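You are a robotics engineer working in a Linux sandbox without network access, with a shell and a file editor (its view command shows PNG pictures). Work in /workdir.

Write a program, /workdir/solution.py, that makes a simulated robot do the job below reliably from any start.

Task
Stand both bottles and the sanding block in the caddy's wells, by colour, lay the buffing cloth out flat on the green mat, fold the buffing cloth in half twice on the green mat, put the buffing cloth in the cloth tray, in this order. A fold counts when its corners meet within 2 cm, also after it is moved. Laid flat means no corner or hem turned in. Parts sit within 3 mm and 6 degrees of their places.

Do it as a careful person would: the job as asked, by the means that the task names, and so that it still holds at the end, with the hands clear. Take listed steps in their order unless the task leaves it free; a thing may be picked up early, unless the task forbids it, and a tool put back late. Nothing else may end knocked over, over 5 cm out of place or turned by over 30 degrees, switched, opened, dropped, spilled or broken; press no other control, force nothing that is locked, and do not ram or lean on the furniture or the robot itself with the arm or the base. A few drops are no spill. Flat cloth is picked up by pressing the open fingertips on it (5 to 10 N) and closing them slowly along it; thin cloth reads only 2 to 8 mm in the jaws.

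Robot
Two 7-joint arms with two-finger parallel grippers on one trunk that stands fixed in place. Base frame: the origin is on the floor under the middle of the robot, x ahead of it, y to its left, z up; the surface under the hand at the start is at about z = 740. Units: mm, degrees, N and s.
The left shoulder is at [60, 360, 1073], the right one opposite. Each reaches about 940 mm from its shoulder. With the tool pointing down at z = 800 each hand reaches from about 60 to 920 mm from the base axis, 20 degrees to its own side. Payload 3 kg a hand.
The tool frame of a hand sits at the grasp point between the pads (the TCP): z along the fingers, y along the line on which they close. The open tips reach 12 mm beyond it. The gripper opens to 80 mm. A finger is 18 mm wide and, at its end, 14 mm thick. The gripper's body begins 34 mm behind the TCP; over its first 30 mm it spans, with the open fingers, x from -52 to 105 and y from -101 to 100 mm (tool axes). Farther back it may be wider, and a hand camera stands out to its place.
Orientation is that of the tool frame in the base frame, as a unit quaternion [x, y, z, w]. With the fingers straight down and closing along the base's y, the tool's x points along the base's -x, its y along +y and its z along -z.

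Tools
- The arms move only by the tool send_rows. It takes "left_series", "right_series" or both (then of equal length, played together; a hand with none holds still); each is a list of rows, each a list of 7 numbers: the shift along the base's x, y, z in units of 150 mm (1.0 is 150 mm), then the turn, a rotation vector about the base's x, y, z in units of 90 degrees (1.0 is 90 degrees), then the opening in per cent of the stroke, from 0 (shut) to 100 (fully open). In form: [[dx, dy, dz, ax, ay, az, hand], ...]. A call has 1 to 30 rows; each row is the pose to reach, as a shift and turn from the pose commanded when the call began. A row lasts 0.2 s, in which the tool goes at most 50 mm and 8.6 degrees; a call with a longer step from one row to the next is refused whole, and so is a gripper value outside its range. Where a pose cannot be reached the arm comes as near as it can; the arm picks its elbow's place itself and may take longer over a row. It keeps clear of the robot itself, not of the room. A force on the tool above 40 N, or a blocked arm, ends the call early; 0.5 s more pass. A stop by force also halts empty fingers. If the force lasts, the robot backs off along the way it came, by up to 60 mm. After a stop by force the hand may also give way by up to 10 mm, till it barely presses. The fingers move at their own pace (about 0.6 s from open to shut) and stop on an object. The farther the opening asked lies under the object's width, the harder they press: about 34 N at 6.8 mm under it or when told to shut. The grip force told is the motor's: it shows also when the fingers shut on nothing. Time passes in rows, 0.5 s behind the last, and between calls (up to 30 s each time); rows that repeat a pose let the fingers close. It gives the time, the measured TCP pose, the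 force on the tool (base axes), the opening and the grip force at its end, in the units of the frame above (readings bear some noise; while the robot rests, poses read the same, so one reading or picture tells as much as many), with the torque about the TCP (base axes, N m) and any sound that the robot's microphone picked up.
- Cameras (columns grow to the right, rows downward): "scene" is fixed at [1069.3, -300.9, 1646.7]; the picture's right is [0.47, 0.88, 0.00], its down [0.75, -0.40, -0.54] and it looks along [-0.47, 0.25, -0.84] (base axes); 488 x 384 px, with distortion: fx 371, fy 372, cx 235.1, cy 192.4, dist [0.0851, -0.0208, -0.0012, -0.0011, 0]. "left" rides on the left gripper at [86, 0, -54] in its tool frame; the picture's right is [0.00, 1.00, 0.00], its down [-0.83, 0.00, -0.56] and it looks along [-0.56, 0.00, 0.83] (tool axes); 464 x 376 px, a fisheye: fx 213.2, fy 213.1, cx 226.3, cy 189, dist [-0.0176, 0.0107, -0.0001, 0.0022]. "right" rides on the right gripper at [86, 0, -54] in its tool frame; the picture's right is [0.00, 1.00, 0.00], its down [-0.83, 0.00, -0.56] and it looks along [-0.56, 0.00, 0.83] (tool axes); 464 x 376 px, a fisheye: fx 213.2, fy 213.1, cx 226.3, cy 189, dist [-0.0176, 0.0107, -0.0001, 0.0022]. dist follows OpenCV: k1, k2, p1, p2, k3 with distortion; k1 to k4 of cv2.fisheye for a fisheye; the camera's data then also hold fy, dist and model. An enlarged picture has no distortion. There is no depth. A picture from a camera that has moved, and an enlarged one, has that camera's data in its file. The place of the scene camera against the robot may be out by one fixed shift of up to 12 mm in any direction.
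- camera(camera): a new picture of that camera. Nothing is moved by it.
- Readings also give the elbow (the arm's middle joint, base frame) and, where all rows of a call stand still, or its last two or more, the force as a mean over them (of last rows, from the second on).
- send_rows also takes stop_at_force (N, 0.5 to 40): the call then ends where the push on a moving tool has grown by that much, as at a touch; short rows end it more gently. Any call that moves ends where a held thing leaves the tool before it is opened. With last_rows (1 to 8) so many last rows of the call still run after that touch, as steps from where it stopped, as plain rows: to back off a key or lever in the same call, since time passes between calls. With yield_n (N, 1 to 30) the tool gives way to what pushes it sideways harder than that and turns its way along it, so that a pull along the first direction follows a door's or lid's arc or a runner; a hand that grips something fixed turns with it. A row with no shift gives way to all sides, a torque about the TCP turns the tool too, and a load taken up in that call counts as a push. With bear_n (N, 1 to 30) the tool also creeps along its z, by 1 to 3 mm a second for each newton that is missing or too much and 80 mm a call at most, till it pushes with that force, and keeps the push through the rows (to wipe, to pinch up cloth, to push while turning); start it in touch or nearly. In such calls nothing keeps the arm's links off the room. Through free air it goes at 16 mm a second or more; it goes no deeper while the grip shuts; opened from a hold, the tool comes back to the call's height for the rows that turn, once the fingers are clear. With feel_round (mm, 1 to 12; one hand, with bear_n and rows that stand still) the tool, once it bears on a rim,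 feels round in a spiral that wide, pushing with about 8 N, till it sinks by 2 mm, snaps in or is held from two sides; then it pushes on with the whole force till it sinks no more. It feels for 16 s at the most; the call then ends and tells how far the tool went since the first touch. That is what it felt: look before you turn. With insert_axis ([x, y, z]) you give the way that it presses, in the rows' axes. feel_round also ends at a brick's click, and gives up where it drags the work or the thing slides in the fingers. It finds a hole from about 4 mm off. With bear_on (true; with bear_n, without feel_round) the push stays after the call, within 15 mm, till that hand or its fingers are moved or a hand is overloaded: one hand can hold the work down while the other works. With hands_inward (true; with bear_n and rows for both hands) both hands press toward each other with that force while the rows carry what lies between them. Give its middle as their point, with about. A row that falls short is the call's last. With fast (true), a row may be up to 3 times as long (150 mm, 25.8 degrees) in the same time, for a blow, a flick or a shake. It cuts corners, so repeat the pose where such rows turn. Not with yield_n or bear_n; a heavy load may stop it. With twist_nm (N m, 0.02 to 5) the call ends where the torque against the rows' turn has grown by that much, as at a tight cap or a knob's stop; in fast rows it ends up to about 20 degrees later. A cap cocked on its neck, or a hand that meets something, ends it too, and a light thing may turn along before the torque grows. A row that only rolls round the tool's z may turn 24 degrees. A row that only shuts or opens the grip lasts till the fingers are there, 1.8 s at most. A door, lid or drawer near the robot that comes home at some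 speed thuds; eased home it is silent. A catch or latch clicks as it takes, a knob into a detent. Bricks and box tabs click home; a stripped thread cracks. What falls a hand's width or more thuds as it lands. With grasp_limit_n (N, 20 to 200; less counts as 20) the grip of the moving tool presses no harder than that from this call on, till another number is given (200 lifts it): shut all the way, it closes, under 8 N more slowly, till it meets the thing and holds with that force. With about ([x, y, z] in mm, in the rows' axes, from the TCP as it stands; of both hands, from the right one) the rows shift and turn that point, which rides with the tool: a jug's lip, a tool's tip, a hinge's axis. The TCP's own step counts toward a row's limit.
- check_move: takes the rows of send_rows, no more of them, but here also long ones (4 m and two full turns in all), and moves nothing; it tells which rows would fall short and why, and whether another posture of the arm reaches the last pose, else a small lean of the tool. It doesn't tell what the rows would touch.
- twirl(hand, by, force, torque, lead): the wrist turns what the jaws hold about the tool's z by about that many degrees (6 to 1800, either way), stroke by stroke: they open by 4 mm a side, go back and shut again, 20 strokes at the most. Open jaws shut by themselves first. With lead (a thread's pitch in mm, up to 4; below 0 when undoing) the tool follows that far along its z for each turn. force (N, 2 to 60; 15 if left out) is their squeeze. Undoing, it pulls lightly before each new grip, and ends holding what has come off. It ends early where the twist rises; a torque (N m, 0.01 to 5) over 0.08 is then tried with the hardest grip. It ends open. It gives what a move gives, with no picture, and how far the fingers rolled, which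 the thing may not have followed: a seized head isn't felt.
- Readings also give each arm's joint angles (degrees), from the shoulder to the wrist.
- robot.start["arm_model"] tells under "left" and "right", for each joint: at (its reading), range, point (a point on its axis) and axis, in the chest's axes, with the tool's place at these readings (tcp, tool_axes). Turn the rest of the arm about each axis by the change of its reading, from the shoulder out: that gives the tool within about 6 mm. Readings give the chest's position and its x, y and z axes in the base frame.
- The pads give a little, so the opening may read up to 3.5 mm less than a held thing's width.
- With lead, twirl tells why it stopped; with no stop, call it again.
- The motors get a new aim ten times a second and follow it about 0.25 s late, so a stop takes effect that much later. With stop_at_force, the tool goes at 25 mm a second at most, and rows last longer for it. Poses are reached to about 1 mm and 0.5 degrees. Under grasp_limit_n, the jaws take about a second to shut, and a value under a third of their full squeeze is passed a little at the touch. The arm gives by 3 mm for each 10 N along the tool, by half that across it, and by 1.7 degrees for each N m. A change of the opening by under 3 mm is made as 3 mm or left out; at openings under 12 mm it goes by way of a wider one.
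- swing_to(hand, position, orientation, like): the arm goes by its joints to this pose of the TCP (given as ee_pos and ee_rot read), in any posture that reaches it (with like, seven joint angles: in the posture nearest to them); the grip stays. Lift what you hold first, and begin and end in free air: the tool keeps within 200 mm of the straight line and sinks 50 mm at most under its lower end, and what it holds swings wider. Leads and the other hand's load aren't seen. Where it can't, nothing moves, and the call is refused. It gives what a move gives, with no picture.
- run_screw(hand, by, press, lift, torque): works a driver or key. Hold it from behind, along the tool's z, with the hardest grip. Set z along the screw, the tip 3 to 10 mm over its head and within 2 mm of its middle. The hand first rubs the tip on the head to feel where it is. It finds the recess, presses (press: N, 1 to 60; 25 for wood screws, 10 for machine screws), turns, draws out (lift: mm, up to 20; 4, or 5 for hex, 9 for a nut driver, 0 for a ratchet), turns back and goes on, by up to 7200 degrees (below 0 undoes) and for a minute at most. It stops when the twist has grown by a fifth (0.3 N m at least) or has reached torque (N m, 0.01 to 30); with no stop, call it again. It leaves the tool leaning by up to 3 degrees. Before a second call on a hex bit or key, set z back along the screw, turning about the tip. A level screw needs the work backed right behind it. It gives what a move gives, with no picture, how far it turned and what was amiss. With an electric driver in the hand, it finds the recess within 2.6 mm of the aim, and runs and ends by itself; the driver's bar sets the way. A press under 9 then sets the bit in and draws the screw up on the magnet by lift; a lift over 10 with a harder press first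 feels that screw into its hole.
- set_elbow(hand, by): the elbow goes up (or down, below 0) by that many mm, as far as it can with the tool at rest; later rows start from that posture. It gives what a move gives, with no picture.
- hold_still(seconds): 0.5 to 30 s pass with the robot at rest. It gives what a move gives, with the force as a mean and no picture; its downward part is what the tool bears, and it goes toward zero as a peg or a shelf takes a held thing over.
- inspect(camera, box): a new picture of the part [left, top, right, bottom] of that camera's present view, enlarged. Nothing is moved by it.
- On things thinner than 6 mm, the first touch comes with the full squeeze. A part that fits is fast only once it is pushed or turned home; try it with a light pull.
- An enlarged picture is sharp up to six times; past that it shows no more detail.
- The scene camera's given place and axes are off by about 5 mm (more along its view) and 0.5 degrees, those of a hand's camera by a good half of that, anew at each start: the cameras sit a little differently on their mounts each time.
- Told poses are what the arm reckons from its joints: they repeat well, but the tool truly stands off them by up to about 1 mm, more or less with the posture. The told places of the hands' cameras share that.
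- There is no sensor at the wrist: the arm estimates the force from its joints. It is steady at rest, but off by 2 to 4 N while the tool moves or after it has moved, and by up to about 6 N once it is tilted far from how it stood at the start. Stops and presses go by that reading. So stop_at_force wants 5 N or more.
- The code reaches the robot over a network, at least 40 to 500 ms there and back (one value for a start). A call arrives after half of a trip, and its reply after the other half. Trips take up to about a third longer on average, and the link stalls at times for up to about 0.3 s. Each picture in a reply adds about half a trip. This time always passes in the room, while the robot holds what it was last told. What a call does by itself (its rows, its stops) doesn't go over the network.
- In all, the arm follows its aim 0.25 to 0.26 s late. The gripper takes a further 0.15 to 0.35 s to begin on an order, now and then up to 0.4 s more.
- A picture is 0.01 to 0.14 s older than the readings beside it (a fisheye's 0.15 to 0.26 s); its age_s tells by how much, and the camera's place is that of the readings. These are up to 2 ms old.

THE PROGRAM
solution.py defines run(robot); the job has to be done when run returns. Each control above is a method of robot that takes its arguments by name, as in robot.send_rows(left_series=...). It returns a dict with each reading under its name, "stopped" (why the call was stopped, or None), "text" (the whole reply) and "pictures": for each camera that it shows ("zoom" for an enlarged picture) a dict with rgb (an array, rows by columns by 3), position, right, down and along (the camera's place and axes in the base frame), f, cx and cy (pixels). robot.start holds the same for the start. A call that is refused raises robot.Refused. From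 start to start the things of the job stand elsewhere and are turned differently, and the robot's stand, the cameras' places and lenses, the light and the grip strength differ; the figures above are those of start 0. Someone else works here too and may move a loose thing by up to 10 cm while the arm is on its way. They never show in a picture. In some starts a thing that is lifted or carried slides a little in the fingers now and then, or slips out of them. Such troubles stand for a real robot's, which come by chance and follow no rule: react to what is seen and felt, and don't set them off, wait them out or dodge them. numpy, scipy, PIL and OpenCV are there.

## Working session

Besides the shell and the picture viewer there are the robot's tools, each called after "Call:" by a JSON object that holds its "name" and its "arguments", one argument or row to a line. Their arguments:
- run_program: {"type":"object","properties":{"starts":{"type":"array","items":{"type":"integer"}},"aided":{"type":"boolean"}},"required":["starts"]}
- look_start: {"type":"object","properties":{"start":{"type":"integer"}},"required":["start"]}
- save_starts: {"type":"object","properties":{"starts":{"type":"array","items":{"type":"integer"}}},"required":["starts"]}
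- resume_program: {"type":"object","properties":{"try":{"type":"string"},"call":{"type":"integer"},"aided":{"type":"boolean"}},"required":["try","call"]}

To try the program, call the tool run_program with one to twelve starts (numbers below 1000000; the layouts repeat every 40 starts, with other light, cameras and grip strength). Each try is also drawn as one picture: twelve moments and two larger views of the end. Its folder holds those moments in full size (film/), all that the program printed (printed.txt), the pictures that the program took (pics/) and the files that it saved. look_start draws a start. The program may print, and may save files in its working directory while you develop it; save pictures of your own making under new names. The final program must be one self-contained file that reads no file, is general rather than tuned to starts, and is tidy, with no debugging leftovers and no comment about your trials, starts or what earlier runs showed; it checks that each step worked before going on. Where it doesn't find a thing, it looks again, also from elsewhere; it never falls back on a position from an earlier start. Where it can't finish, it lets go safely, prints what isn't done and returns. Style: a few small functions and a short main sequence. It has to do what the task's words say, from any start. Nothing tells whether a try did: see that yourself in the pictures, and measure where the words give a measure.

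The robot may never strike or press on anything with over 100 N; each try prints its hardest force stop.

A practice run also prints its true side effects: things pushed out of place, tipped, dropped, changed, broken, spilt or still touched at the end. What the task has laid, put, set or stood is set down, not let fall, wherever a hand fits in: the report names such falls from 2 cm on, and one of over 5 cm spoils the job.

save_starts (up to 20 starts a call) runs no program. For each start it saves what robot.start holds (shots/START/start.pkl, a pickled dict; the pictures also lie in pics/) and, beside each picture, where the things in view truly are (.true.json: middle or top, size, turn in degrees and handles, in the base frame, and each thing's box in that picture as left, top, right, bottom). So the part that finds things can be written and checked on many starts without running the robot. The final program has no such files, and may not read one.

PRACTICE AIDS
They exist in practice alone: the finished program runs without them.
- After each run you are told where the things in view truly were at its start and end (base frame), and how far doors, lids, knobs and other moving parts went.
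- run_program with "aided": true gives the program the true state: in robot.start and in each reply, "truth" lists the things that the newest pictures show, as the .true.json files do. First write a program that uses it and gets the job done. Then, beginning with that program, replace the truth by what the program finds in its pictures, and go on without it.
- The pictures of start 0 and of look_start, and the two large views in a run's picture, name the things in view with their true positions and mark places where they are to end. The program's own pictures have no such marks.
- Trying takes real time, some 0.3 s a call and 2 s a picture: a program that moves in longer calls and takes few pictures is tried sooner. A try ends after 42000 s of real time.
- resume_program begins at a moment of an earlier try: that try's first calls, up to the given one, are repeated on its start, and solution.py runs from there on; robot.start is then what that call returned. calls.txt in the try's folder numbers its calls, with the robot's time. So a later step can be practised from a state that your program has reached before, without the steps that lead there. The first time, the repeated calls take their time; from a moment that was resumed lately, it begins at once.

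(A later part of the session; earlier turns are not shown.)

```bash
cd /workdir && cat src/h_main.py src/d2_stack.py && diff -r src_bak200 src
```

```text
# ---------------------------------------------------------------- the job

def find_tray(rig, tray, caddy):
    """Looks where the tray stands now, and notes its rim and the caddy as the things to keep clear of."""
    cam = look_down(rig, nearer_hand(tray.centre), tray.centre, 230)
    tray = find_sheet([cam], 'blue', TRAY_SIZE, TRAY_RIM - 3) or survey(rig, tray)[1]
    rim = [[*tray.at(*p), TRAY_RIM] for t in np.linspace(-105, 105, 15)
           for edge in (-105, 105) for p in ((t, edge), (edge, t))]
    rig.obstacles = np.vstack([caddy, rim])
    log('tray', (tray.centre - rig.robot.T['cloth tray_top']['top'][:2]).round(), round(wrap(tray.angle - rig.robot.T['cloth tray_top']['yaw'], 90)))
    return tray


def do_cloth(rig, mat, tray, caddy):
    """Spreads the cloth, folds it twice and stows it; where a step goes wrong, it is spread anew.
    Returns how far apart its corners seem to be in the end."""
    side, open_corner = int(np.sign(mat.local(tray.centre)[1])), None
    while True:
        tray = find_tray(rig, tray, caddy)
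        sheet = spread_cloth(rig, mat, tray, open_corner)
        dbg_flat(rig, mat, sheet, side)
        try:
            open_corner = mat.at(-190, -side * HALF)
            corners = lay_half_over(rig, mat, sheet, side, *place_for_folds(mat, rig.obstacles, side))
            folded = fold_again(rig, mat, *corners[::side])
            tray = find_tray(rig, tray, caddy)
            open_corner = tray.at(-HALF / 2, -side * HALF / 2)
            return np.median(apart(stow(rig, mat, tray, *folded)))
        except Failed as problem:
            dbg_failed(rig, problem)
            put_down(rig, mat)
            print(f'Spreading the cloth anew: {problem}.')


def run(robot):
    robot = Spy(robot)  # DBG
    rig = Rig(robot)
    robot.rig = rig  # DBG
    to_do = ['filling the caddy', 'folding and stowing the cloth']
    try:
        mat, tray = survey(rig)
        rig.obstacles = caddy = fill_caddy(rig, mat, tray)
        del to_do[0]
        for hand in HANDS:
            mat = measure_mat(rig, hand, mat)
        rig.mat_dbg = (mat.centre, mat.angle, mat.size)  # DBG
        require(do_cloth(rig, mat, tray, caddy) < MEET, 'it lies in the tray, but its corners do not seem to meet')
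        dbg_done(rig)
    except (Failed, robot.Refused) as problem:
        print(f'Not done: {"; ".join(to_do)} ({problem}).')
    park(rig)


# ---------------------------------------------------------------- seeing the layers at a corner

ACROSS, OUT = np.arange(-55, 55, 0.5), np.arange(-85, 30, 0.5)[:, None]     # columns and rows of a corner's map
RANDOM = np.random.default_rng(0)


def follow_hems(gain):
    """For each cell, the score of the best path that slopes down to it from the first column, and its last step."""
    steps = np.arange(-2, 7)[:, None]
    cost = np.where(steps < 1, 0.28, 0.02) * (steps - 1) ** 2
    scores, taken = [np.zeros(len(gain))], []
    for column in gain.T:
        options = np.pad(scores[-1], 6)[np.arange(len(gain)) + 6 - steps] - 0.03 * cost
        scores.append(0.03 * column + 0.97 * options.max(0))
        taken.append(steps[options.argmax(0), 0])
    return np.array(scores[1:]).T, np.array(taken).T


def trace_corner(hems, weight):
    """The innermost two hems that meet in a corner: how well they do so, and how far out they lie in each column."""
    passed = ndimage.shift(np.cumsum(np.clip(2 * hems - 0.6, 0, 1), axis=0), (5, 0), order=0)
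    gain = weight * hems * (0.6 + 0.4 * np.exp(-passed / 1.5))
    left, right = follow_hems(gain), [m[:, ::-1] for m in follow_hems(gain[:, ::-1])]
    score = np.sqrt(left[0].clip(0) * right[0].clip(0))
    cell = np.unravel_index(score.argmax(), score.shape)
    rows = np.full(gain.shape[1], cell[0])
    for (_, taken), onward, end in ((left, -1, 0), (right, 1, len(rows) - 1)):
        for k in range(cell[1], end, onward):
            rows[k + onward] = np.clip(rows[k] - taken[rows[k], k], 0, len(gain) - 1)
    return score[cell], ndimage.gaussian_filter1d(OUT[rows, 0], 2)


class CornerView:
    """A slanting picture of a corner, laid onto the floor: the hem of the top layer, which is a step from lit cloth
    down into shade, the rim of all layers, and the hems between. In a steeper picture the top hem lies farther out."""

    def __init__(self, cam, origin, axes, flatter=None):
        self.eye = (cam['position'] - origin) @ axes.T
        places = origin + ACROSS[:, None] * axes[0] + OUT[..., None] * axes[1]
        uv = project(cam, places.reshape(-1, 3)).astype(np.float32).reshape(len(OUT), -1, 2)
        red, green, blue = cv2.split(cv2.remap(cam['rgb'].astype(np.float32), uv, None, cv2.INTER_LINEAR,
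                                               borderMode=cv2.BORDER_REPLICATE))
        light = np.log(0.6 * red + 0.4 * green + 12)
        light -= cv2.GaussianBlur(light, (0, 0), 4) / 2
        down, aside = (ndimage.gaussian_filter(light, 0.8, order) for order in ((1, 0), (0, 1)))
        steps = np.hypot(1.4 * down, aside) * (down < 0.3 * np.abs(aside))
        steps *= ndimage.maximum_filter1d((red > 1.22 * green) & (red > 1.5 * blue), 7, axis=0)
        gain = 40 * (OUT > flatter.hem - 3) if flatter else 25
        weight = np.interp(OUT - flatter.hem, (4, 28), (1, 0)) if flatter else 1
        self.neat, self.hem = trace_corner(np.clip(gain * steps - 0.3, 0, 1), weight)
        bare = (cv2.GaussianBlur(red - np.maximum(green, blue), (0, 0), 0.8) < 0) & (OUT > self.hem - 3)
        self.rim = np.where(bare.any(0), OUT[bare.argmax(0), 0], 1000)
        crests = (steps == ndimage.maximum_filter1d(steps, 5, axis=0)) & (steps > 0.03)
        self.between = crests & (OUT > self.hem + 3) & (OUT < self.rim - 1)

    def bluntness(self, across):
        """How far the top hem stays from the square corner round its tip."""
        left, right = ((self.hem + sense * ACROSS)[np.abs(ACROSS - across) < 26].max() for sense in (-1, 1))
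        return np.hypot(ACROSS - (right - left) / 2, self.hem - (left + right) / 2).min()

    def seeming(self, points):
        """Where points above the floor show in the map."""
        return self.eye[:2] + (points[..., :2] - self.eye[:2]) * self.eye[2] / (self.eye[2] - points[..., 2:])

    def misfit(self, lower):
        """How badly each guess at the corners below the top layer explains the rim and the hems within it."""
        k, tips = np.flatnonzero(np.abs(ACROSS - np.clip(lower[..., 0].mean(), -40, 40)) < 28)[::4], self.seeming(lower)
        wedges = tips[..., 1:] - np.abs(ACROSS[k] - tips[..., :1])
        edges = np.maximum(np.maximum.accumulate(wedges, axis=1), self.hem[k])
        rows, columns = np.nonzero(self.between[:, k])
        misses = np.c_[edges[:, -1] + 0.8 - self.rim[k], np.abs(edges[..., columns] - OUT[rows, 0]).min(1).clip(0, 6)]
        return np.log1p(misses ** 2 / 4).sum(1) / len(k)


def look_at_corner(rig, corner, inward, slant):
    """An enlarged picture of a corner of the folded cloth from outside it, at a slant that shows its layers."""
    hand, xy = nearer_hand(corner), corner + 30 * inward
    q = view_pose([*xy, MAT], 320, yaw_for(hand, xy, heading(inward)), slant=slant)
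    make_way(rig, hand)
    rig.move({hand: [changed(rig.aim[hand], z=max(rig.aim[hand][2], 930)), changed(q, z=max(q[2], 930)), q]}, hold=1)
    return picture(rig, hand, put(box_body(120, 120, 0, 20), [*xy, MAT, heading(inward) + 45]))


class Stack:
    """A corner of the cloth as two pictures show it, which tell where the tip of its top layer is and how high."""

    def __init__(self, rig, corner, inward, floor):
        self.origin, self.axes = np.array([*corner, floor]), np.array([[*left_of(inward), 0], [*-inward, 0], [0, 0, 1]])
        cams = [look_at_corner(rig, corner, inward, slant) for slant in (30, 48)]
        flat = CornerView(cams[1], self.origin, self.axes)
        steep = CornerView(cams[0], self.origin, self.axes, flat)
        hem = np.c_[ACROSS, steep.hem, 0 * ACROSS]
        rays = hem + (steep.eye - hem) * np.arange(2, 35, 0.5)[:, None, None] / steep.eye[2]
        seen = flat.seeming(rays)
        crossing = np.abs(seen[..., 1] - np.interp(seen[..., 0], ACROSS, flat.hem)).argmin(0)
        hem = rays[crossing, range(len(hem))] - [0, 0, 2]
        self.tip = hem[ndimage.gaussian_filter1d(hem @ [0, 1, 0.2], 5).argmax()]
        self.views, self.neat, self.top = (flat, steep), flat.neat, self.origin + self.tip @ self.axes
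        self.tucked = self.tip[2] < 11 and min(view.bluntness(self.tip[0]) for view in self.views) > 11
        self.dbg = cams  # DBG

    def sift(self, guesses, shear):
        """Takes many guesses at the corners of all layers, the top one first. Moves that one to where it is seen,
        and the others by these shares along with it; keeps the guesses that fit the pictures."""
        local = (guesses - self.origin) @ self.axes.T
        local += RANDOM.normal(shear, shear * (1 - shear) / 2, (*local.shape[:2], 1)) * (self.tip - local[:, :1])
        local[:, 1:, 2] = -np.sort(-RANDOM.uniform(0, self.tip[2] + 3, local[:, 1:, 2].shape))
        local[:, -1, 2] = 1 + RANDOM.exponential(1, len(local))
        weights = np.exp(-5 * sum(view.misfit(local[:, 1:]) for view in self.views))
        return self.origin + RANDOM.choice(local, len(local), p=weights / weights.sum()) @ self.axes


def scattered(guesses, *spreads):
    """Guesses at corners, each moved at random by about its spread; with one spread, they move together."""
    shape = (8000, len(spreads), 1)
    moves = RANDOM.normal(size=(*shape[:2], 3)) * np.c_[list(spreads)]
    return guesses + moves * RANDOM.choice([0.8, 0.8, 0.8, 1.8], shape)


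def apart(guesses):
    """The widest distance between two corners in each guess."""
    return np.linalg.norm(guesses[:, :, None] - guesses[:, None], axis=3).max((1, 2))
diff -r src_bak200/c2_parts.py src/c2_parts.py
178a179,188
> def shove(rig, part, away, obstacles):
>     """Pushes a fallen part this way from behind or, where the fingers do not fit in there, slides it by its top."""
>     xy, top, rig.obstacles = part.place[:2], BENCH + part.shape.top, obstacles
>     behind = xy + (((put(part.shape.skin, part.place)[:, :2] - xy) @ away).min() - 24) * away
>     if not nudge(rig, behind, away, top - 26, 35 * away, 25 * away):
>         nudge(rig, xy - 6 * away, away, top - 7, 35 * away)
>     rig.obstacles = NOTHING
>     park(rig)
> 
> 
187,190c197
<         away, rig.obstacles = min(map(way, range(0, 360, 45)), key=lambda w: best(35 * w)[0]), obstacles
<         nudge(rig, part.place[:2], away, BENCH + part.shape.top - 3, 35 * away)
<         rig.obstacles = NOTHING
<         park(rig)
---
>         shove(rig, part, min(map(way, range(0, 360, 45)), key=lambda w: best(35 * w)[0]), obstacles)
diff -r src_bak200/e_hold.py src/e_hold.py
195c195,196
<     """Slides what lies at a point along under the shut fingertips, with a firm stroke and then with a light one."""
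---
>     """Slides what lies at a point along under the shut fingertips, with a firm stroke and then with a light one.
>     Tells whether there was room for that."""
202c203
<         return
---
>         return False
213a215
>     return True
diff -r src_bak200/f_spread.py src/f_spread.py
108c108
<     """Ways to lay the cloth out on the mat by a whole hem, the same side up."""
---
>     """Ways to lay the cloth out on the mat by a whole hem, which leads the way that it faces."""
116,117c116,117
< def turning_lays(mat, obstacles, hem):
<     """Ways to turn the cloth over by a whole hem, so that the opposite hem can be taken next."""
---
> def outward_lays(mat, obstacles, hem):
>     """Ways to lay a whole hem away from the robot, so that the opposite hem can be taken next."""
155,157c155,157
< def pinch_points(view, sideways):
<     """Places for a pinch at the corners of the outline, with the way inward and a cost. Far and
<     thin corners cost least."""
---
> def pinch_points(view, tray, folded, sideways):
>     """Places for a pinch at the corners of the outline, with the way inward and a cost; far and thin corners cost
>     least. A folded cloth, or one in the tray, is pinched well inside, which takes its top layer and spares the tray."""
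159a160
>         xy = c.tip + (62 if folded or tray.inset(c.tip) > 0 else inset) * c.inward
161c162
<         yield c.tip + inset * c.inward, c.inward, cost
---
>         yield xy, c.inward, cost + 100 * max(0, 48 - abs(tray.inset(xy)))
164c165
< def tip_options(mat, view, obstacles, lane, variant):
---
> def tip_options(mat, points, obstacles, lane, variant):
169c170
<     for (xy, inward, extra), hand, flip in itertools.product(pinch_points(view, variant % 2), HANDS, (0, 180)):
---
>     for (xy, inward, extra), hand, flip in itertools.product(points, HANDS, (0, 180)):
185a187,190
> def nearly_flat(mat, quad):
>     return quad.matches(CLOTH - 10, CLOTH - 10, 36) and mat.inset(quad.middles).min() > -15
> 
> 
237,238c242,243
<         if (not quad.matches(CLOTH - 10, CLOTH - 10, 36) or mat.inset(quad.middles).min() < -15
<                 or turn > 1 and lies_flat(mat, view, wear(rig) / 2)):
---
>         tucked_under = quad.blunt > 13.5 + 1.7 * wear(rig)
>         if not nearly_flat(mat, quad) or turn > 1 and (tucked_under or lies_flat(mat, view, wear(rig) / 2)):
253c258
<     missed, drawn_to, by_tip, by_hem, by_whole = [], None, 0, 0 if corner is None else 99, 0
---
>     missed, drawn_to, by_tip, by_hem, by_whole = [], None, 0, 0, 0
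256c261
<         astray = 0 if corner is None or by_tip else norm(xy[:2] - corner)
---
>         astray = norm(xy[:2] - corner) if folded else 0
267a273
>         folded = corner is not None and not attempt and view.area < 0.6 * CLOTH ** 2
271,273c277,280
<         if cost > 330 + 5 * attempt or by_hem > (16 if view.area > 0.8 * CLOTH ** 2 else 3):
<             lane = lanes[by_tip % 3]
<             hand, spot, path = min(tip_options(mat, view, obstacles, lane, by_tip),
---
>         if (folded or tray.inset(view.outline).max() > 25 or cost > 330 + 5 * attempt
>                 or by_hem > (16 if view.area > 0.8 * CLOTH ** 2 else 3)):
>             lane, points = lanes[by_tip % 3], pinch_points(view, tray, folded, by_tip % 2)
>             hand, spot, path = min(tip_options(mat, points, obstacles, lane, by_tip),
277a285,286
>             if nearly_flat(mat, Quad(view.outline)):      # what smoothing has not mended lies underneath
>                 hem.facing, by_whole = -hem.facing, 0
281c290
<                 lays = itertools.chain(square_lays(mat, hem), turning_lays(mat, obstacles, hem))
---
>                 lays = itertools.chain(square_lays(mat, hem), outward_lays(mat, obstacles, hem))
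```

```bash
cd /workdir && cat src/a_core.py src/e_hold.py
```

```text
"""Fills the polishing caddy, then spreads the buffing cloth on the mat, folds it twice and puts it in the tray.

All places come from the hand cameras. Lengths are in mm and angles in degrees, in the robot's base frame.
The main sequence, run(), is at the end of the file.
"""
import itertools

import cv2
import numpy as np
from scipy import ndimage, optimize
from scipy.spatial.transform import Rotation as Rot

HANDS = ('left', 'right')
SIDE = {'left': 1, 'right': -1}
OTHER = {'left': 'right', 'right': 'left'}
SHOULDER = {h: np.array([60.0, 360.0 * SIDE[h], 1073.0]) for h in HANDS}
UPPER_ARM, FOREARM = 327.0, 393.0
ARM_SPAN = 703.0        # shoulder to wrist, a little short of the stretched arm
TIP = 12.0              # fingertips beyond the TCP
BENCH = 740.0
MAT, MAT_SIZE = 742.0, (380.0, 400.0)
CLOTH = 296.0           # side of the square cloth
HALF = CLOTH / 2
TRAY_SIZE, TRAY_FLOOR, TRAY_RIM = 210.0, 744.0, 765.0
OVER, CLEAR = 900.0, 1190.0     # TCP heights above the filled caddy, and above everything on the bench
LENS = np.array([86.0, 0.0, -54.0])     # hand camera in the tool frame
BODY = np.array([[(-23, -102, -105), (23, 102, -34)],       # boxes round the gripper, its camera and the wrist
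                 [(-53, -24, -105), (105, 24, -49)], [(-62, -62, -280), (62, 62, -105)]])
NOTHING = np.zeros((1, 3))      # a set of obstacles that is in nobody's way


class Failed(Exception):
    """A step could not be done."""


def require(condition, problem):
    if not condition:
        raise Failed(problem)


# ---------------------------------------------------------------- geometry

def first(entry):
    return entry[0]


def norm(v):
    return float(np.linalg.norm(v))


def unit(v):
    return np.asarray(v, float) / (norm(v) + 1e-9)


def wrap(angle, period=360):
    return (angle + period / 2) % period - period / 2


def heading(v):
    return float(np.degrees(np.arctan2(v[1], v[0])))


def way(angle):
    return np.array([np.cos(np.radians(angle)), np.sin(np.radians(angle))])


def left_of(v):
    return np.array([-v[1], v[0]])


class Rect:
    """A rectangle on the bench; its axis u points away from the robot, v to the left."""

    def __init__(self, centre, angle, size):
        quarter = round(angle / 90)
        self.centre, self.angle = np.asarray(centre[:2], float), angle - 90 * quarter
        self.size = np.array(size[::-1] if quarter % 2 else size, float)
        self.axes = np.array([way(self.angle), way(self.angle + 90)])

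    def at(self, u, v):
        return self.centre + np.array([u, v]) @ self.axes

    def local(self, xy):
        return (np.asarray(xy) - self.centre) @ self.axes.T

    def inset(self, xy):
        """How far inside the border points lie."""
        return (self.size / 2 - np.abs(self.local(xy))).min(-1)


def pose(xy, z, yaw=0.0, lean=(0, 0), gap=80.0):
    """A hand's pose: place, turn about the vertical, the way the fingers lean (degrees), opening."""
    return np.array([xy[0], xy[1], z, yaw, lean[0], lean[1], gap], float)


def changed(q, xy=None, z=None, yaw=None, lean=None, gap=None):
    q = q.copy()
    for where, value in ((slice(0, 2), xy), (2, z), (3, yaw), (slice(4, 6), lean), (6, gap)):
        if value is not None:
            q[where] = value
    return q


def tool_rot(q):
    return (Rot.from_rotvec([q[5], -q[4], 0], degrees=True) * Rot.from_euler('z', q[3], degrees=True)
            * Rot.from_quat([0, 1, 0, 0]))


def finger_way(q):
    tilt = np.radians(np.hypot(q[4], q[5]))
    return np.array([*unit(q[4:6]) * np.sin(tilt), -np.cos(tilt)])


def outward(hand, xy):
    return unit(np.asarray(xy[:2]) - SHOULDER[hand][:2])


def nearer_hand(xy):
    return 'left' if xy[1] > 0 else 'right'


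def stretch(hand, q):
    """Distance from the shoulder to the wrist that a pose needs."""
    axis = finger_way(q)
    v = q[:3] - 207 * axis - SHOULDER[hand]
    along = v @ axis
    return float(np.hypot(along, norm(v - along * axis) - 88))


def wrist_bend(hand, q):
    """Angle between the forearm and the fingers; near zero the wrist would have to spin round."""
    lean = q[4:6] @ outward(hand, q)
    wrist = [norm(q[:2] - SHOULDER[hand][:2]), q[2] - SHOULDER[hand][2]] + 207 * way(90 + lean) - 88 * way(lean)
    cosine = (norm(wrist) ** 2 + FOREARM ** 2 - UPPER_ARM ** 2) / (2 * norm(wrist) * FOREARM)
    return 78 + heading(wrist) - np.degrees(np.arccos(min(cosine, 1))) - lean


def body_height(q):
    """How high the lowest point of the hand, fingers apart, is over the bench."""
    return q[2] - BENCH + (BODY * tool_rot(q).as_matrix()[2]).min(1).sum(1).min()


def leaned_out(hand, q, span=ARM_SPAN):
    """The pose with the fingers leaning outward as far as the arm's length calls for, and lifted if it has to be."""
    best = q
    for extra in range(1, 60):
        if stretch(hand, best) <= span:
            break
        trial = changed(q, lean=q[4:6] + extra * outward(hand, q))
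        if stretch(hand, trial) > stretch(hand, best):
            break
        best = trial
    return q if best is q else changed(best, z=q[2] + max(0, 8 - body_height(best)))


def easy_yaw(hand, xy):
    """The yaw at which the last joint is in the middle of its range."""
    return heading(outward(hand, xy)) - 45 * SIDE[hand]


def yaw_for(hand, xy, yaw, period=360):
    return easy_yaw(hand, xy) + wrap(yaw - easy_yaw(hand, xy), period)


def clearance(q, points):
    """How near the hand comes to any of the points and, fingers apart, to the bench."""
    local = (points - q[:3]) @ tool_rot(q).as_matrix()
    local[:, 1] = np.abs(local[:, 1])
    pad = q[6] / 2
    boxes = np.array([[(-9, pad, -12), (9, pad + 15, TIP)], [(-12, pad, -34), (12, pad + 28, -12)], *BODY])
    outside = np.maximum(boxes[:, None, 0] - local, local - boxes[:, None, 1])
    distances = np.linalg.norm(np.maximum(outside, 0), axis=2) + np.minimum(outside.max(2), 0)
    return float(min(body_height(q), distances.min()))


def awkwardness(hand, q, obstacles):
    """A cost that is small for a roomy pose in easy reach, and over 100 for one that cannot be taken."""
    room, far = clearance(q, obstacles), stretch(hand, q)
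    twist = abs(q[3] - easy_yaw(hand, q))
    return (max(0, 20 - room) + 30 * max(0, 6 - room) + 0.2 * max(0, far - ARM_SPAN + 25) + 20 * max(0, far - ARM_SPAN)
            + 0.02 * twist + 4 * max(0, twist - 140) + 2 * max(0, 18 - wrist_bend(hand, q)))


# ---------------------------------------------------------------- the arms

def row(position, rotation, q):
    """The row that takes a hand from a position and rotation to a pose."""
    turn = (tool_rot(q) * rotation.inv()).as_rotvec(degrees=True)
    return [*((q[:3] - position) / 150).tolist(), *(turn / 90).tolist(), float(np.clip(q[6] / 0.8, 0, 100))]


class Rig:
    """Moves the hands through absolute poses and keeps the newest readings."""

    def __init__(self, robot):
        self.robot = robot
        self.read = robot.start
        self.mount = {h: np.zeros(6) for h in HANDS}
        self.obstacles = NOTHING
        self.aim = {h: self.measured(h, min(self.opening(h), 80.0)) for h in HANDS}

    def pos(self, hand):
        return np.array(self.read[hand + '_ee_pos'], float)

    def rot(self, hand):
        return Rot.from_quat(self.read[hand + '_ee_rot'])

    def opening(self, hand):
        return float(self.read[hand + '_opening'])

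    def measured(self, hand, gap):
        p, axis = self.pos(hand), self.rot(hand).apply([0, 0, 1])
        q = pose(p, p[2], 0, unit(axis[:2]) * np.degrees(np.arccos(np.clip(-axis[2], -1, 1))), gap)
        roll = (tool_rot(q).inv() * self.rot(hand)).as_rotvec(degrees=True)[2]
        return changed(q, yaw=yaw_for(hand, p, -roll))

    def trace(self, ways, step, span):
        """Poses, one a row, along straight lines through each hand's waypoints."""
        now = {h: self.measured(h, self.aim[h][6]) for h in ways}
        rows = {h: [] for h in ways}
        for i in range(max(len(w) for w in ways.values())):
            goal = {h: w[min(i, len(w) - 1)] for h, w in ways.items()}
            part = np.linspace(0, 1, 41)
            fine = {h: np.array([leaned_out(h, now[h] + (goal[h] - now[h]) * t, span) if t else now[h] for t in part])
                    for h in ways}
            cost = np.full(40, 1e-4)
            for path in fine.values():
                d = np.diff(path, axis=0)
                turn = np.hypot(d[:, 3], np.hypot(d[:, 4], d[:, 5])) + 0.3 * np.hypot(d[:, 4], d[:, 5])
                cost = np.maximum(cost, np.maximum(np.linalg.norm(d[:, :3], axis=1) / step, turn / 7.8))
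            run = np.r_[0, np.cumsum(cost)]
            marks = np.linspace(0, run[-1], int(np.ceil(run[-1])) + 1)[1:]
            for h, path in fine.items():
                rows[h] += list(np.array([np.interp(marks, run, column) for column in path.T]).T)
                now[h] = path[-1]
        return rows

    def move(self, ways, step=45.0, hold=0, exact=False, **options):
        """ways: {hand: [pose, ...]}. Unless exact, far hands lean outward. Returns why it was stopped, or None."""
        rows = {h: r + [r[-1]] * hold for h, r in self.trace(ways, step, np.inf if exact else ARM_SPAN).items()}
        for h in ways:
            least = min(1, clearance(self.measured(h, self.aim[h][6]), self.obstacles) - 1)
            if min(clearance(q, self.obstacles) for q in rows[h]) < least:
                log('  NO ROOM', h, min(rows[h], key=lambda q: clearance(q, self.obstacles)).round().tolist())
                return 'no room'
        base = {h: (self.pos(h), self.rot(h)) for h in ways}
        self.aim.update({h: w[-1].copy() for h, w in ways.items()})
        for begin in range(0, len(next(iter(rows.values()))), 30):
            series = {}
            for h in ways:
                part, (p, r) = rows[h][begin:begin + 30], base[h]
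                series[h + '_series'] = [row(p, r, q) for q in part]
                base[h] = (part[-1][:3], tool_rot(part[-1]))
            self.read = self.robot.send_rows(**series, **options)
            if self.read['stopped'] or any(norm(self.pos(h) - base[h][0]) > 9 for h in ways):
                return self.read['stopped'] or 'out of reach'
        return None

    def rise(self, hand, z):
        return self.move({hand: [changed(self.measured(hand, self.aim[hand][6]), z=z)]}, step=25, exact=True)

    def settle(self, hand, elbow=0):
        """In free air, swings an arm that is wound up or short of its aim into a plain posture,
        with the elbow this far inward."""
        joints, q = self.read[hand + '_joint angles'], leaned_out(hand, self.aim[hand])
        if abs(joints[2] + elbow) > 18 or abs(joints[4]) > 80 or norm(self.pos(hand) - q[:3]) > 9:
            out = heading(outward(hand, q))
            plain = [elbow - SIDE[hand] * out, joints[1], -elbow, joints[3], 0, 70, float(SIDE[hand] * (q[3] - out))]
            t = self.read['t']  # DBG
            try:
                self.read = self.robot.swing_to(hand=hand, position=q[:3].tolist(),
                                                orientation=tool_rot(q).as_quat().tolist(), like=plain)
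            except self.robot.Refused:
                self.aim[hand] = self.measured(hand, q[6])
            log('settle', hand, joints, '->', self.read[hand + '_joint angles'], round(self.read['t'] - t, 1), self.read['stopped'])

    def grip(self, hands, gaps, **options):
        """Takes the fingers through these openings, a row each, with the hands at rest."""
        rows = [[0, 0, 0, 0, 0, 0, float(g / 0.8)] for g in gaps]
        self.read = self.robot.send_rows(**{h + '_series': rows for h in hands}, **options)
        for h in hands:
            self.aim[h][6] = gaps[-1]
        return self.read['stopped']


def parked(hand):
    return pose((440, 420 * SIDE[hand]), CLEAR)


def park(rig, hands=HANDS):
    rig.move({h: [changed(rig.aim[h], z=max(rig.aim[h][2], OVER)), parked(h)] for h in hands})
    for hand in hands:
        rig.settle(hand)


def make_way(rig, hand):
    """Parks the other hand, unless it is parked. This one draws back with it, as it may stand in its way."""
    if norm(rig.aim[OTHER[hand]][:3] - parked(OTHER[hand])[:3]) > 1:
        park(rig)


# ---------------------------------------------------------------- holding the cloth

FINGER = 13.0           # thickness of a fingertip
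SHY = 5.0               # a scoop's outer fingertip lands this far off the edge
PATIENCE = 3200         # seconds after which a fold is no longer undone for a flaw
GIVE_UP = 4400          # seconds after which the cloth is no longer spread


def wear(rig):
    """Handling creases the cloth, so that less can be asked of it: 0 at first, and about 2 when patience runs out."""
    return max(0, rig.read['t'] / 1000 - 1)


def insist(rig, condition, flaw):
    """A flaw is a reason to begin again only as long as there is time for that."""
    require(condition or rig.read['t'] > PATIENCE, flaw)


def holds(rig, hands):
    return all(rig.opening(h) > 0.8 for h in hands)


def tipped(q, lean):
    """The pose with the whole hand turned about a level axis."""
    turned_to = Rot.from_rotvec([lean[1], -lean[0], 0], degrees=True) * tool_rot(q)
    axis = turned_to.apply([0, 0, 1])
    q = changed(q, lean=unit(axis[:2]) * np.degrees(np.arccos(np.clip(-axis[2], -1, 1))))
    return changed(q, yaw=q[3] - (tool_rot(q).inv() * turned_to).as_rotvec(degrees=True)[2])


def resting(q, floor):
    """The pose at the height at which the lowest edge of the fingertips is on a floor."""
    return changed(q, z=floor + np.abs(tool_rot(q).as_matrix()[2]) @ [9, q[6] / 2 + FINGER, TIP])


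def pair_poses(middle, z, angle, width, lean=(0, 0), splay=22.0):
    """Both hands, shut, on a line that runs at this angle from the right one to the left one, cameras outward.
    Hands that are close lean apart."""
    splay = np.clip((220 - width) / 5, 0, splay)
    return {h: tipped(pose(middle + SIDE[h] * width / 2 * way(angle), z, angle - 90 - 90 * SIDE[h],
                           -SIDE[h] * splay * way(angle), 0), lean) for h in HANDS}


def strain(poses, obstacles, exact=False):
    """The awkwardness of one hand's pose or of both, with what it costs to have one hand behind the other."""
    taken = {h: q if exact else leaned_out(h, q) for h, q in poses.items()}
    cost = sum(awkwardness(h, q, obstacles) + 0.3 * norm(q[4:6] - poses[h][4:6]) + q[2] - poses[h][2]
               for h, q in taken.items())
    if len(poses) > 1:
        left, right = poses['left'], poses['right']
        limit = 98 - 0.085 * (left[0] + right[0] - 1200) - 0.03 * (left[2] - MAT)
        cost += 0.16 * max(0, abs(wrap(heading(left - right) - 90)) + 28 - limit) ** 2
    return cost


def room(poses, obstacles):
    return min(clearance(q, obstacles) for q in poses.values())


def carry(rig, stations, **how):
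    """Takes the holding hands through stations of poses. Tells whether they got there with the cloth."""
    stopped = rig.move({h: [s[h] for s in stations] for h in stations[0]}, **{'step': 30, **how})
    return not stopped and holds(rig, stations[0])


def swing(middle, angle, goal, goal_angle, z, width):
    return [pair_poses(middle + (goal - middle) * t, z, angle + (goal_angle - angle) * t, width)
            for t in np.linspace(0, 1, 2 + int(abs(goal_angle - angle) / 8))]


def touch_down(rig, spots, depth):
    """Sets the open fingertips gently on the mat, or on cloth that is at most this deep."""
    for h in spots:
        make_way(rig, h)
    if (rig.move({h: [changed(rig.aim[h], z=max(rig.aim[h][2], OVER)), changed(q, z=OVER)] for h, q in spots.items()})
            or rig.move({h: [resting(q, MAT + 70), resting(q, MAT + depth + 14), resting(q, MAT + depth + 4)]
                         for h, q in spots.items()}, step=30, exact=True)):
        return False
    for h, q in spots.items():
        rig.move({h: [resting(q, MAT - 1.5)]}, step=1.4, exact=True, stop_at_force=12)
    for h, q in spots.items():
        rig.grip([h], [q[6]] * 2, bear_n=7)
    log('  pressed', [(round(float(rig.pos(h)[2] - resting(q, MAT)[2]), 1), rig.read[h + '_ft_force'][2], round(float(rig.rot(h).inv().apply(rig.read[h + '_moment'])[0]), 2)) for h, q in spots.items()])
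    return True


def shut(rig, hands):
    """Closes the fingers slowly, and eases their press on the mat as they meet. Tells whether they hold the cloth."""
    for _ in range(3):
        gap = min(rig.opening(h) for h in hands)
        if gap < 22 or not rig.grip(hands, np.linspace(gap - 6, 12, int(gap / 7))):
            break
    rig.read = rig.robot.send_rows(**{h + '_series': [[0, 0, up / 150, 0, 0, 0, 0] for up in (1, 2, 2, 2.5, 3, 3)]
                                      for h in hands}, grasp_limit_n=30)
    if rig.read['stopped']:
        rig.grip(hands, [0])
    for h in hands:
        rig.aim[h] = rig.measured(h, 0)
    log('  shut', [rig.opening(h) for h in hands], 'call', rig.robot.calls)
    return holds(rig, hands)


def pinch(rig, spots, depth):
    """Presses the open fingertips on the cloth and closes them along it, which raises a ridge in its top layer."""
    return touch_down(rig, spots, depth) and shut(rig, spots)


def scooping(q, inward, depth, gap):
    """From the pose in which the fingers end shut: the one at this opening that has the inner fingertip
    on cloth of this depth and the outer one on the mat."""
    slope = depth / (FINGER + max(gap, 20))
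    q = tipped(changed(q, xy=q[:2] - gap / 2 * inward, gap=gap), np.degrees(slope) * inward)
    return changed(q, z=MAT + depth - slope * gap / 2 + np.abs(tool_rot(q).as_matrix()[2]) @ [9, 0, TIP])


def level(rig, hand, inward):
    """Tilts a hand till both fingertips bear alike. Returns how much higher the inner one is."""
    gap = rig.aim[hand][6]
    for _ in range(5):
        rig.grip([hand], [gap] * 3, bear_n=14)
        force = np.array(rig.read[hand + '_ft_force'])
        moment = 1000 * np.array(rig.read[hand + '_moment']) + np.cross([0, 0, TIP], force)
        bias = moment[:2] @ left_of(inward) / max(force[2], 3) / (gap + FINGER) * 2
        log('  level', hand, round(bias, 2))
        if abs(bias) < 0.42:
            break
        turn = 0.7 * np.clip(bias, -1, 1) * left_of(inward) / 90
        rig.read = rig.robot.send_rows(**{hand + '_series': [[0, 0, 0, *turn.tolist(), 0, gap / 0.8]]})
    axis = rig.rot(hand).apply([0, 1, 0])
    return axis[2] * np.sign(axis[:2] @ inward) * (gap + FINGER)


def slide(rig, paths, ease=0.0):
    """Takes hands that press on the cloth through poses, counted from where they are.
    The fingers lag, so they are a row ahead."""
    rig.read = rig.robot.send_rows(**{
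        h + '_series': [row(path[0][:3], tool_rot(path[0]), changed(a, z=a[2] + ease, gap=b[6]))
                        for a, b in zip(path, path[1:] + path[-1:])] for h, path in paths.items()})
    for h, path in paths.items():
        rig.aim[h] = rig.measured(h, path[-1][6])


def pin(rig, spots, inward, depth, gap):
    """Sets each hand's inner fingertip on the cloth and the outer one beside it. Returns the cloth's depths."""
    if touch_down(rig, {h: scooping(q, inward, depth, gap) for h, q in spots.items()}, 3):
        return {h: level(rig, h, inward) for h in spots}
    return None


def gather(rig, spots, inward, depths, gap):
    """Slides the outer fingertips along the mat up to the pinning ones, which takes all layers at the edge."""
    slide(rig, {h: [scooping(q, inward, depths[h], g) for g in np.linspace(gap, 12, int(gap / 4))]
                for h, q in spots.items()}, 1.5)
    return shut(rig, spots)


def scoop(rig, spots, inward, depth, gap):
    depths = pin(rig, spots, inward, depth, gap)
    return depths and gather(rig, spots, inward, depths, gap)


def quick_scoop(rig, spots, inward, depth, gap):
    """A scoop without levelling, for a hem whose corners need not stay neat."""
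    paths = {h: [scooping(q, inward, depth, g) for g in np.linspace(gap, 12, int(gap / 5))] for h, q in spots.items()}
    if not touch_down(rig, {h: path[0] for h, path in paths.items()}, 3):
        return False
    log('  depth old', gap)
    rig.read = rig.robot.send_rows(**{h + '_series': [row(path[0][:3], tool_rot(path[0]), q) for q in path[1:]]
                                      for h, path in paths.items()})
    return shut(rig, spots)


def smooth(rig, edge, inward, depth):
    """Unrolls an edge that is curled up: the inner fingertip pins the cloth, while the outer one sweeps over it."""
    def sweep(hand, turn, lean):
        q = pose(xy, 0, yaw_for(hand, xy, heading(inward) + turn), lean * left_of(inward))
        path = [resting(tipped(changed(q, xy=xy - gap / 2 * inward, gap=gap), -2.3 * inward), MAT)
                for gap in np.linspace(12, 78, 10)]
        cost = max(awkwardness(hand, p, rig.obstacles) for p in path[::3])
        return cost + abs(lean) + 5 * (hand != nearer_hand(xy)), hand, path

    xy = edge + 70 * inward
    choices = itertools.product(HANDS, (90, -90), (0, 15, -15, 30, -30))
    cost, hand, path = min(itertools.starmap(sweep, choices), key=first)
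    log('  smooth', hand, edge.round(), round(cost))
    if cost < 140:
        if touch_down(rig, {hand: path[0]}, depth + 3):
            slide(rig, {hand: path})
        rig.rise(hand, MAT + 70)


def nudge(rig, xy, inward, floor, firm, light=np.zeros(2)):
    """Slides what lies at a point along under the shut fingertips, with a firm stroke and then with a light one.
    Tells whether there was room for that."""
    firm = firm * 35 / max(35, norm(firm))
    options = [(awkwardness(h, q, rig.obstacles) + tilt + turn % 180 / 9 + 9 * (h != nearer_hand(xy)), h, q)
               for h in HANDS for turn in range(0, 360, 90) for tilt in (0, 15, 30)
               for q in [resting(pose(xy, 0, yaw_for(h, xy, heading(inward) + turn), tilt * outward(h, xy), 0), floor)]]
    cost, hand, q = min(options, key=lambda o: o[0] + 0.02 * abs(o[2][3] - rig.aim[o[1]][3]))
    if cost > 250:
        return False
    make_way(rig, hand)
    if not (rig.move({hand: [changed(rig.aim[hand], z=max(rig.aim[hand][2], OVER)), changed(q, z=OVER)]})
            or rig.move({hand: [changed(q, z=q[2] + 30), changed(q, z=q[2] + 9)]}, step=30, hold=1, exact=True)):
        f0 = rig.read[hand + '_ft_force'][2]  # DBG
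        rig.move({hand: [changed(q, z=q[2] + 1)]}, step=0.9, exact=True, stop_at_force=5)
        log('  nudge', firm.round(), light.round(), round(rig.pos(hand)[2] - q[2], 1), f0, rig.read[hand + '_ft_force'][2])
        slide(rig, {hand: [changed(q, xy=start + t * stroke, z=q[2] + up)
                           for start, stroke, up in ((xy, firm, 0), (xy + firm, light, 2.5))
                           for t in np.linspace(0, 1, 3 + int(norm(stroke) / 4))]}, -1.2)
    rig.rise(hand, floor + 80)
    rig.aim[hand][6] = 80
    return True


def let_go(rig, hands, gap=30):
    """Opens the fingers and draws them back."""
    gap = max(gap, *(rig.aim[h][6] for h in hands))
    rig.grip(hands, [gap, gap])
    ways = {}
    for h in hands:
        q = rig.measured(h, gap)
        q[:3] -= 40 * finger_way(q)
        ways[h] = [q, changed(q, z=q[2] + 60)]
    rig.move(ways, step=25)


def put_down(rig, mat):
    """Lowers whatever still hangs in a hand onto the mat and lets go."""
    for hand in sorted(HANDS, key=lambda h: (holds(rig, [h]), h == nearer_hand(mat.centre))):
        if rig.aim[hand][6] < 1:
            q = rig.measured(hand, 0)
            if holds(rig, [hand]) and q[2] > MAT + 60 and rig.aim[OTHER[hand]][6] > 1:
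                rig.move({h: [changed(rig.aim[h], xy=rig.pos(h)[:2] + [0, 70 * SIDE[h]], z=rig.pos(h)[2])]
                          for h in HANDS})
                park(rig, [OTHER[hand]])
                q = changed(q, xy=mat.at(*np.clip(mat.local(q[:2]), -80, 40)), lean=(0, 0))
                rig.move({hand: [q, changed(q, z=MAT + 60)]}, step=30)
            let_go(rig, [hand])
```

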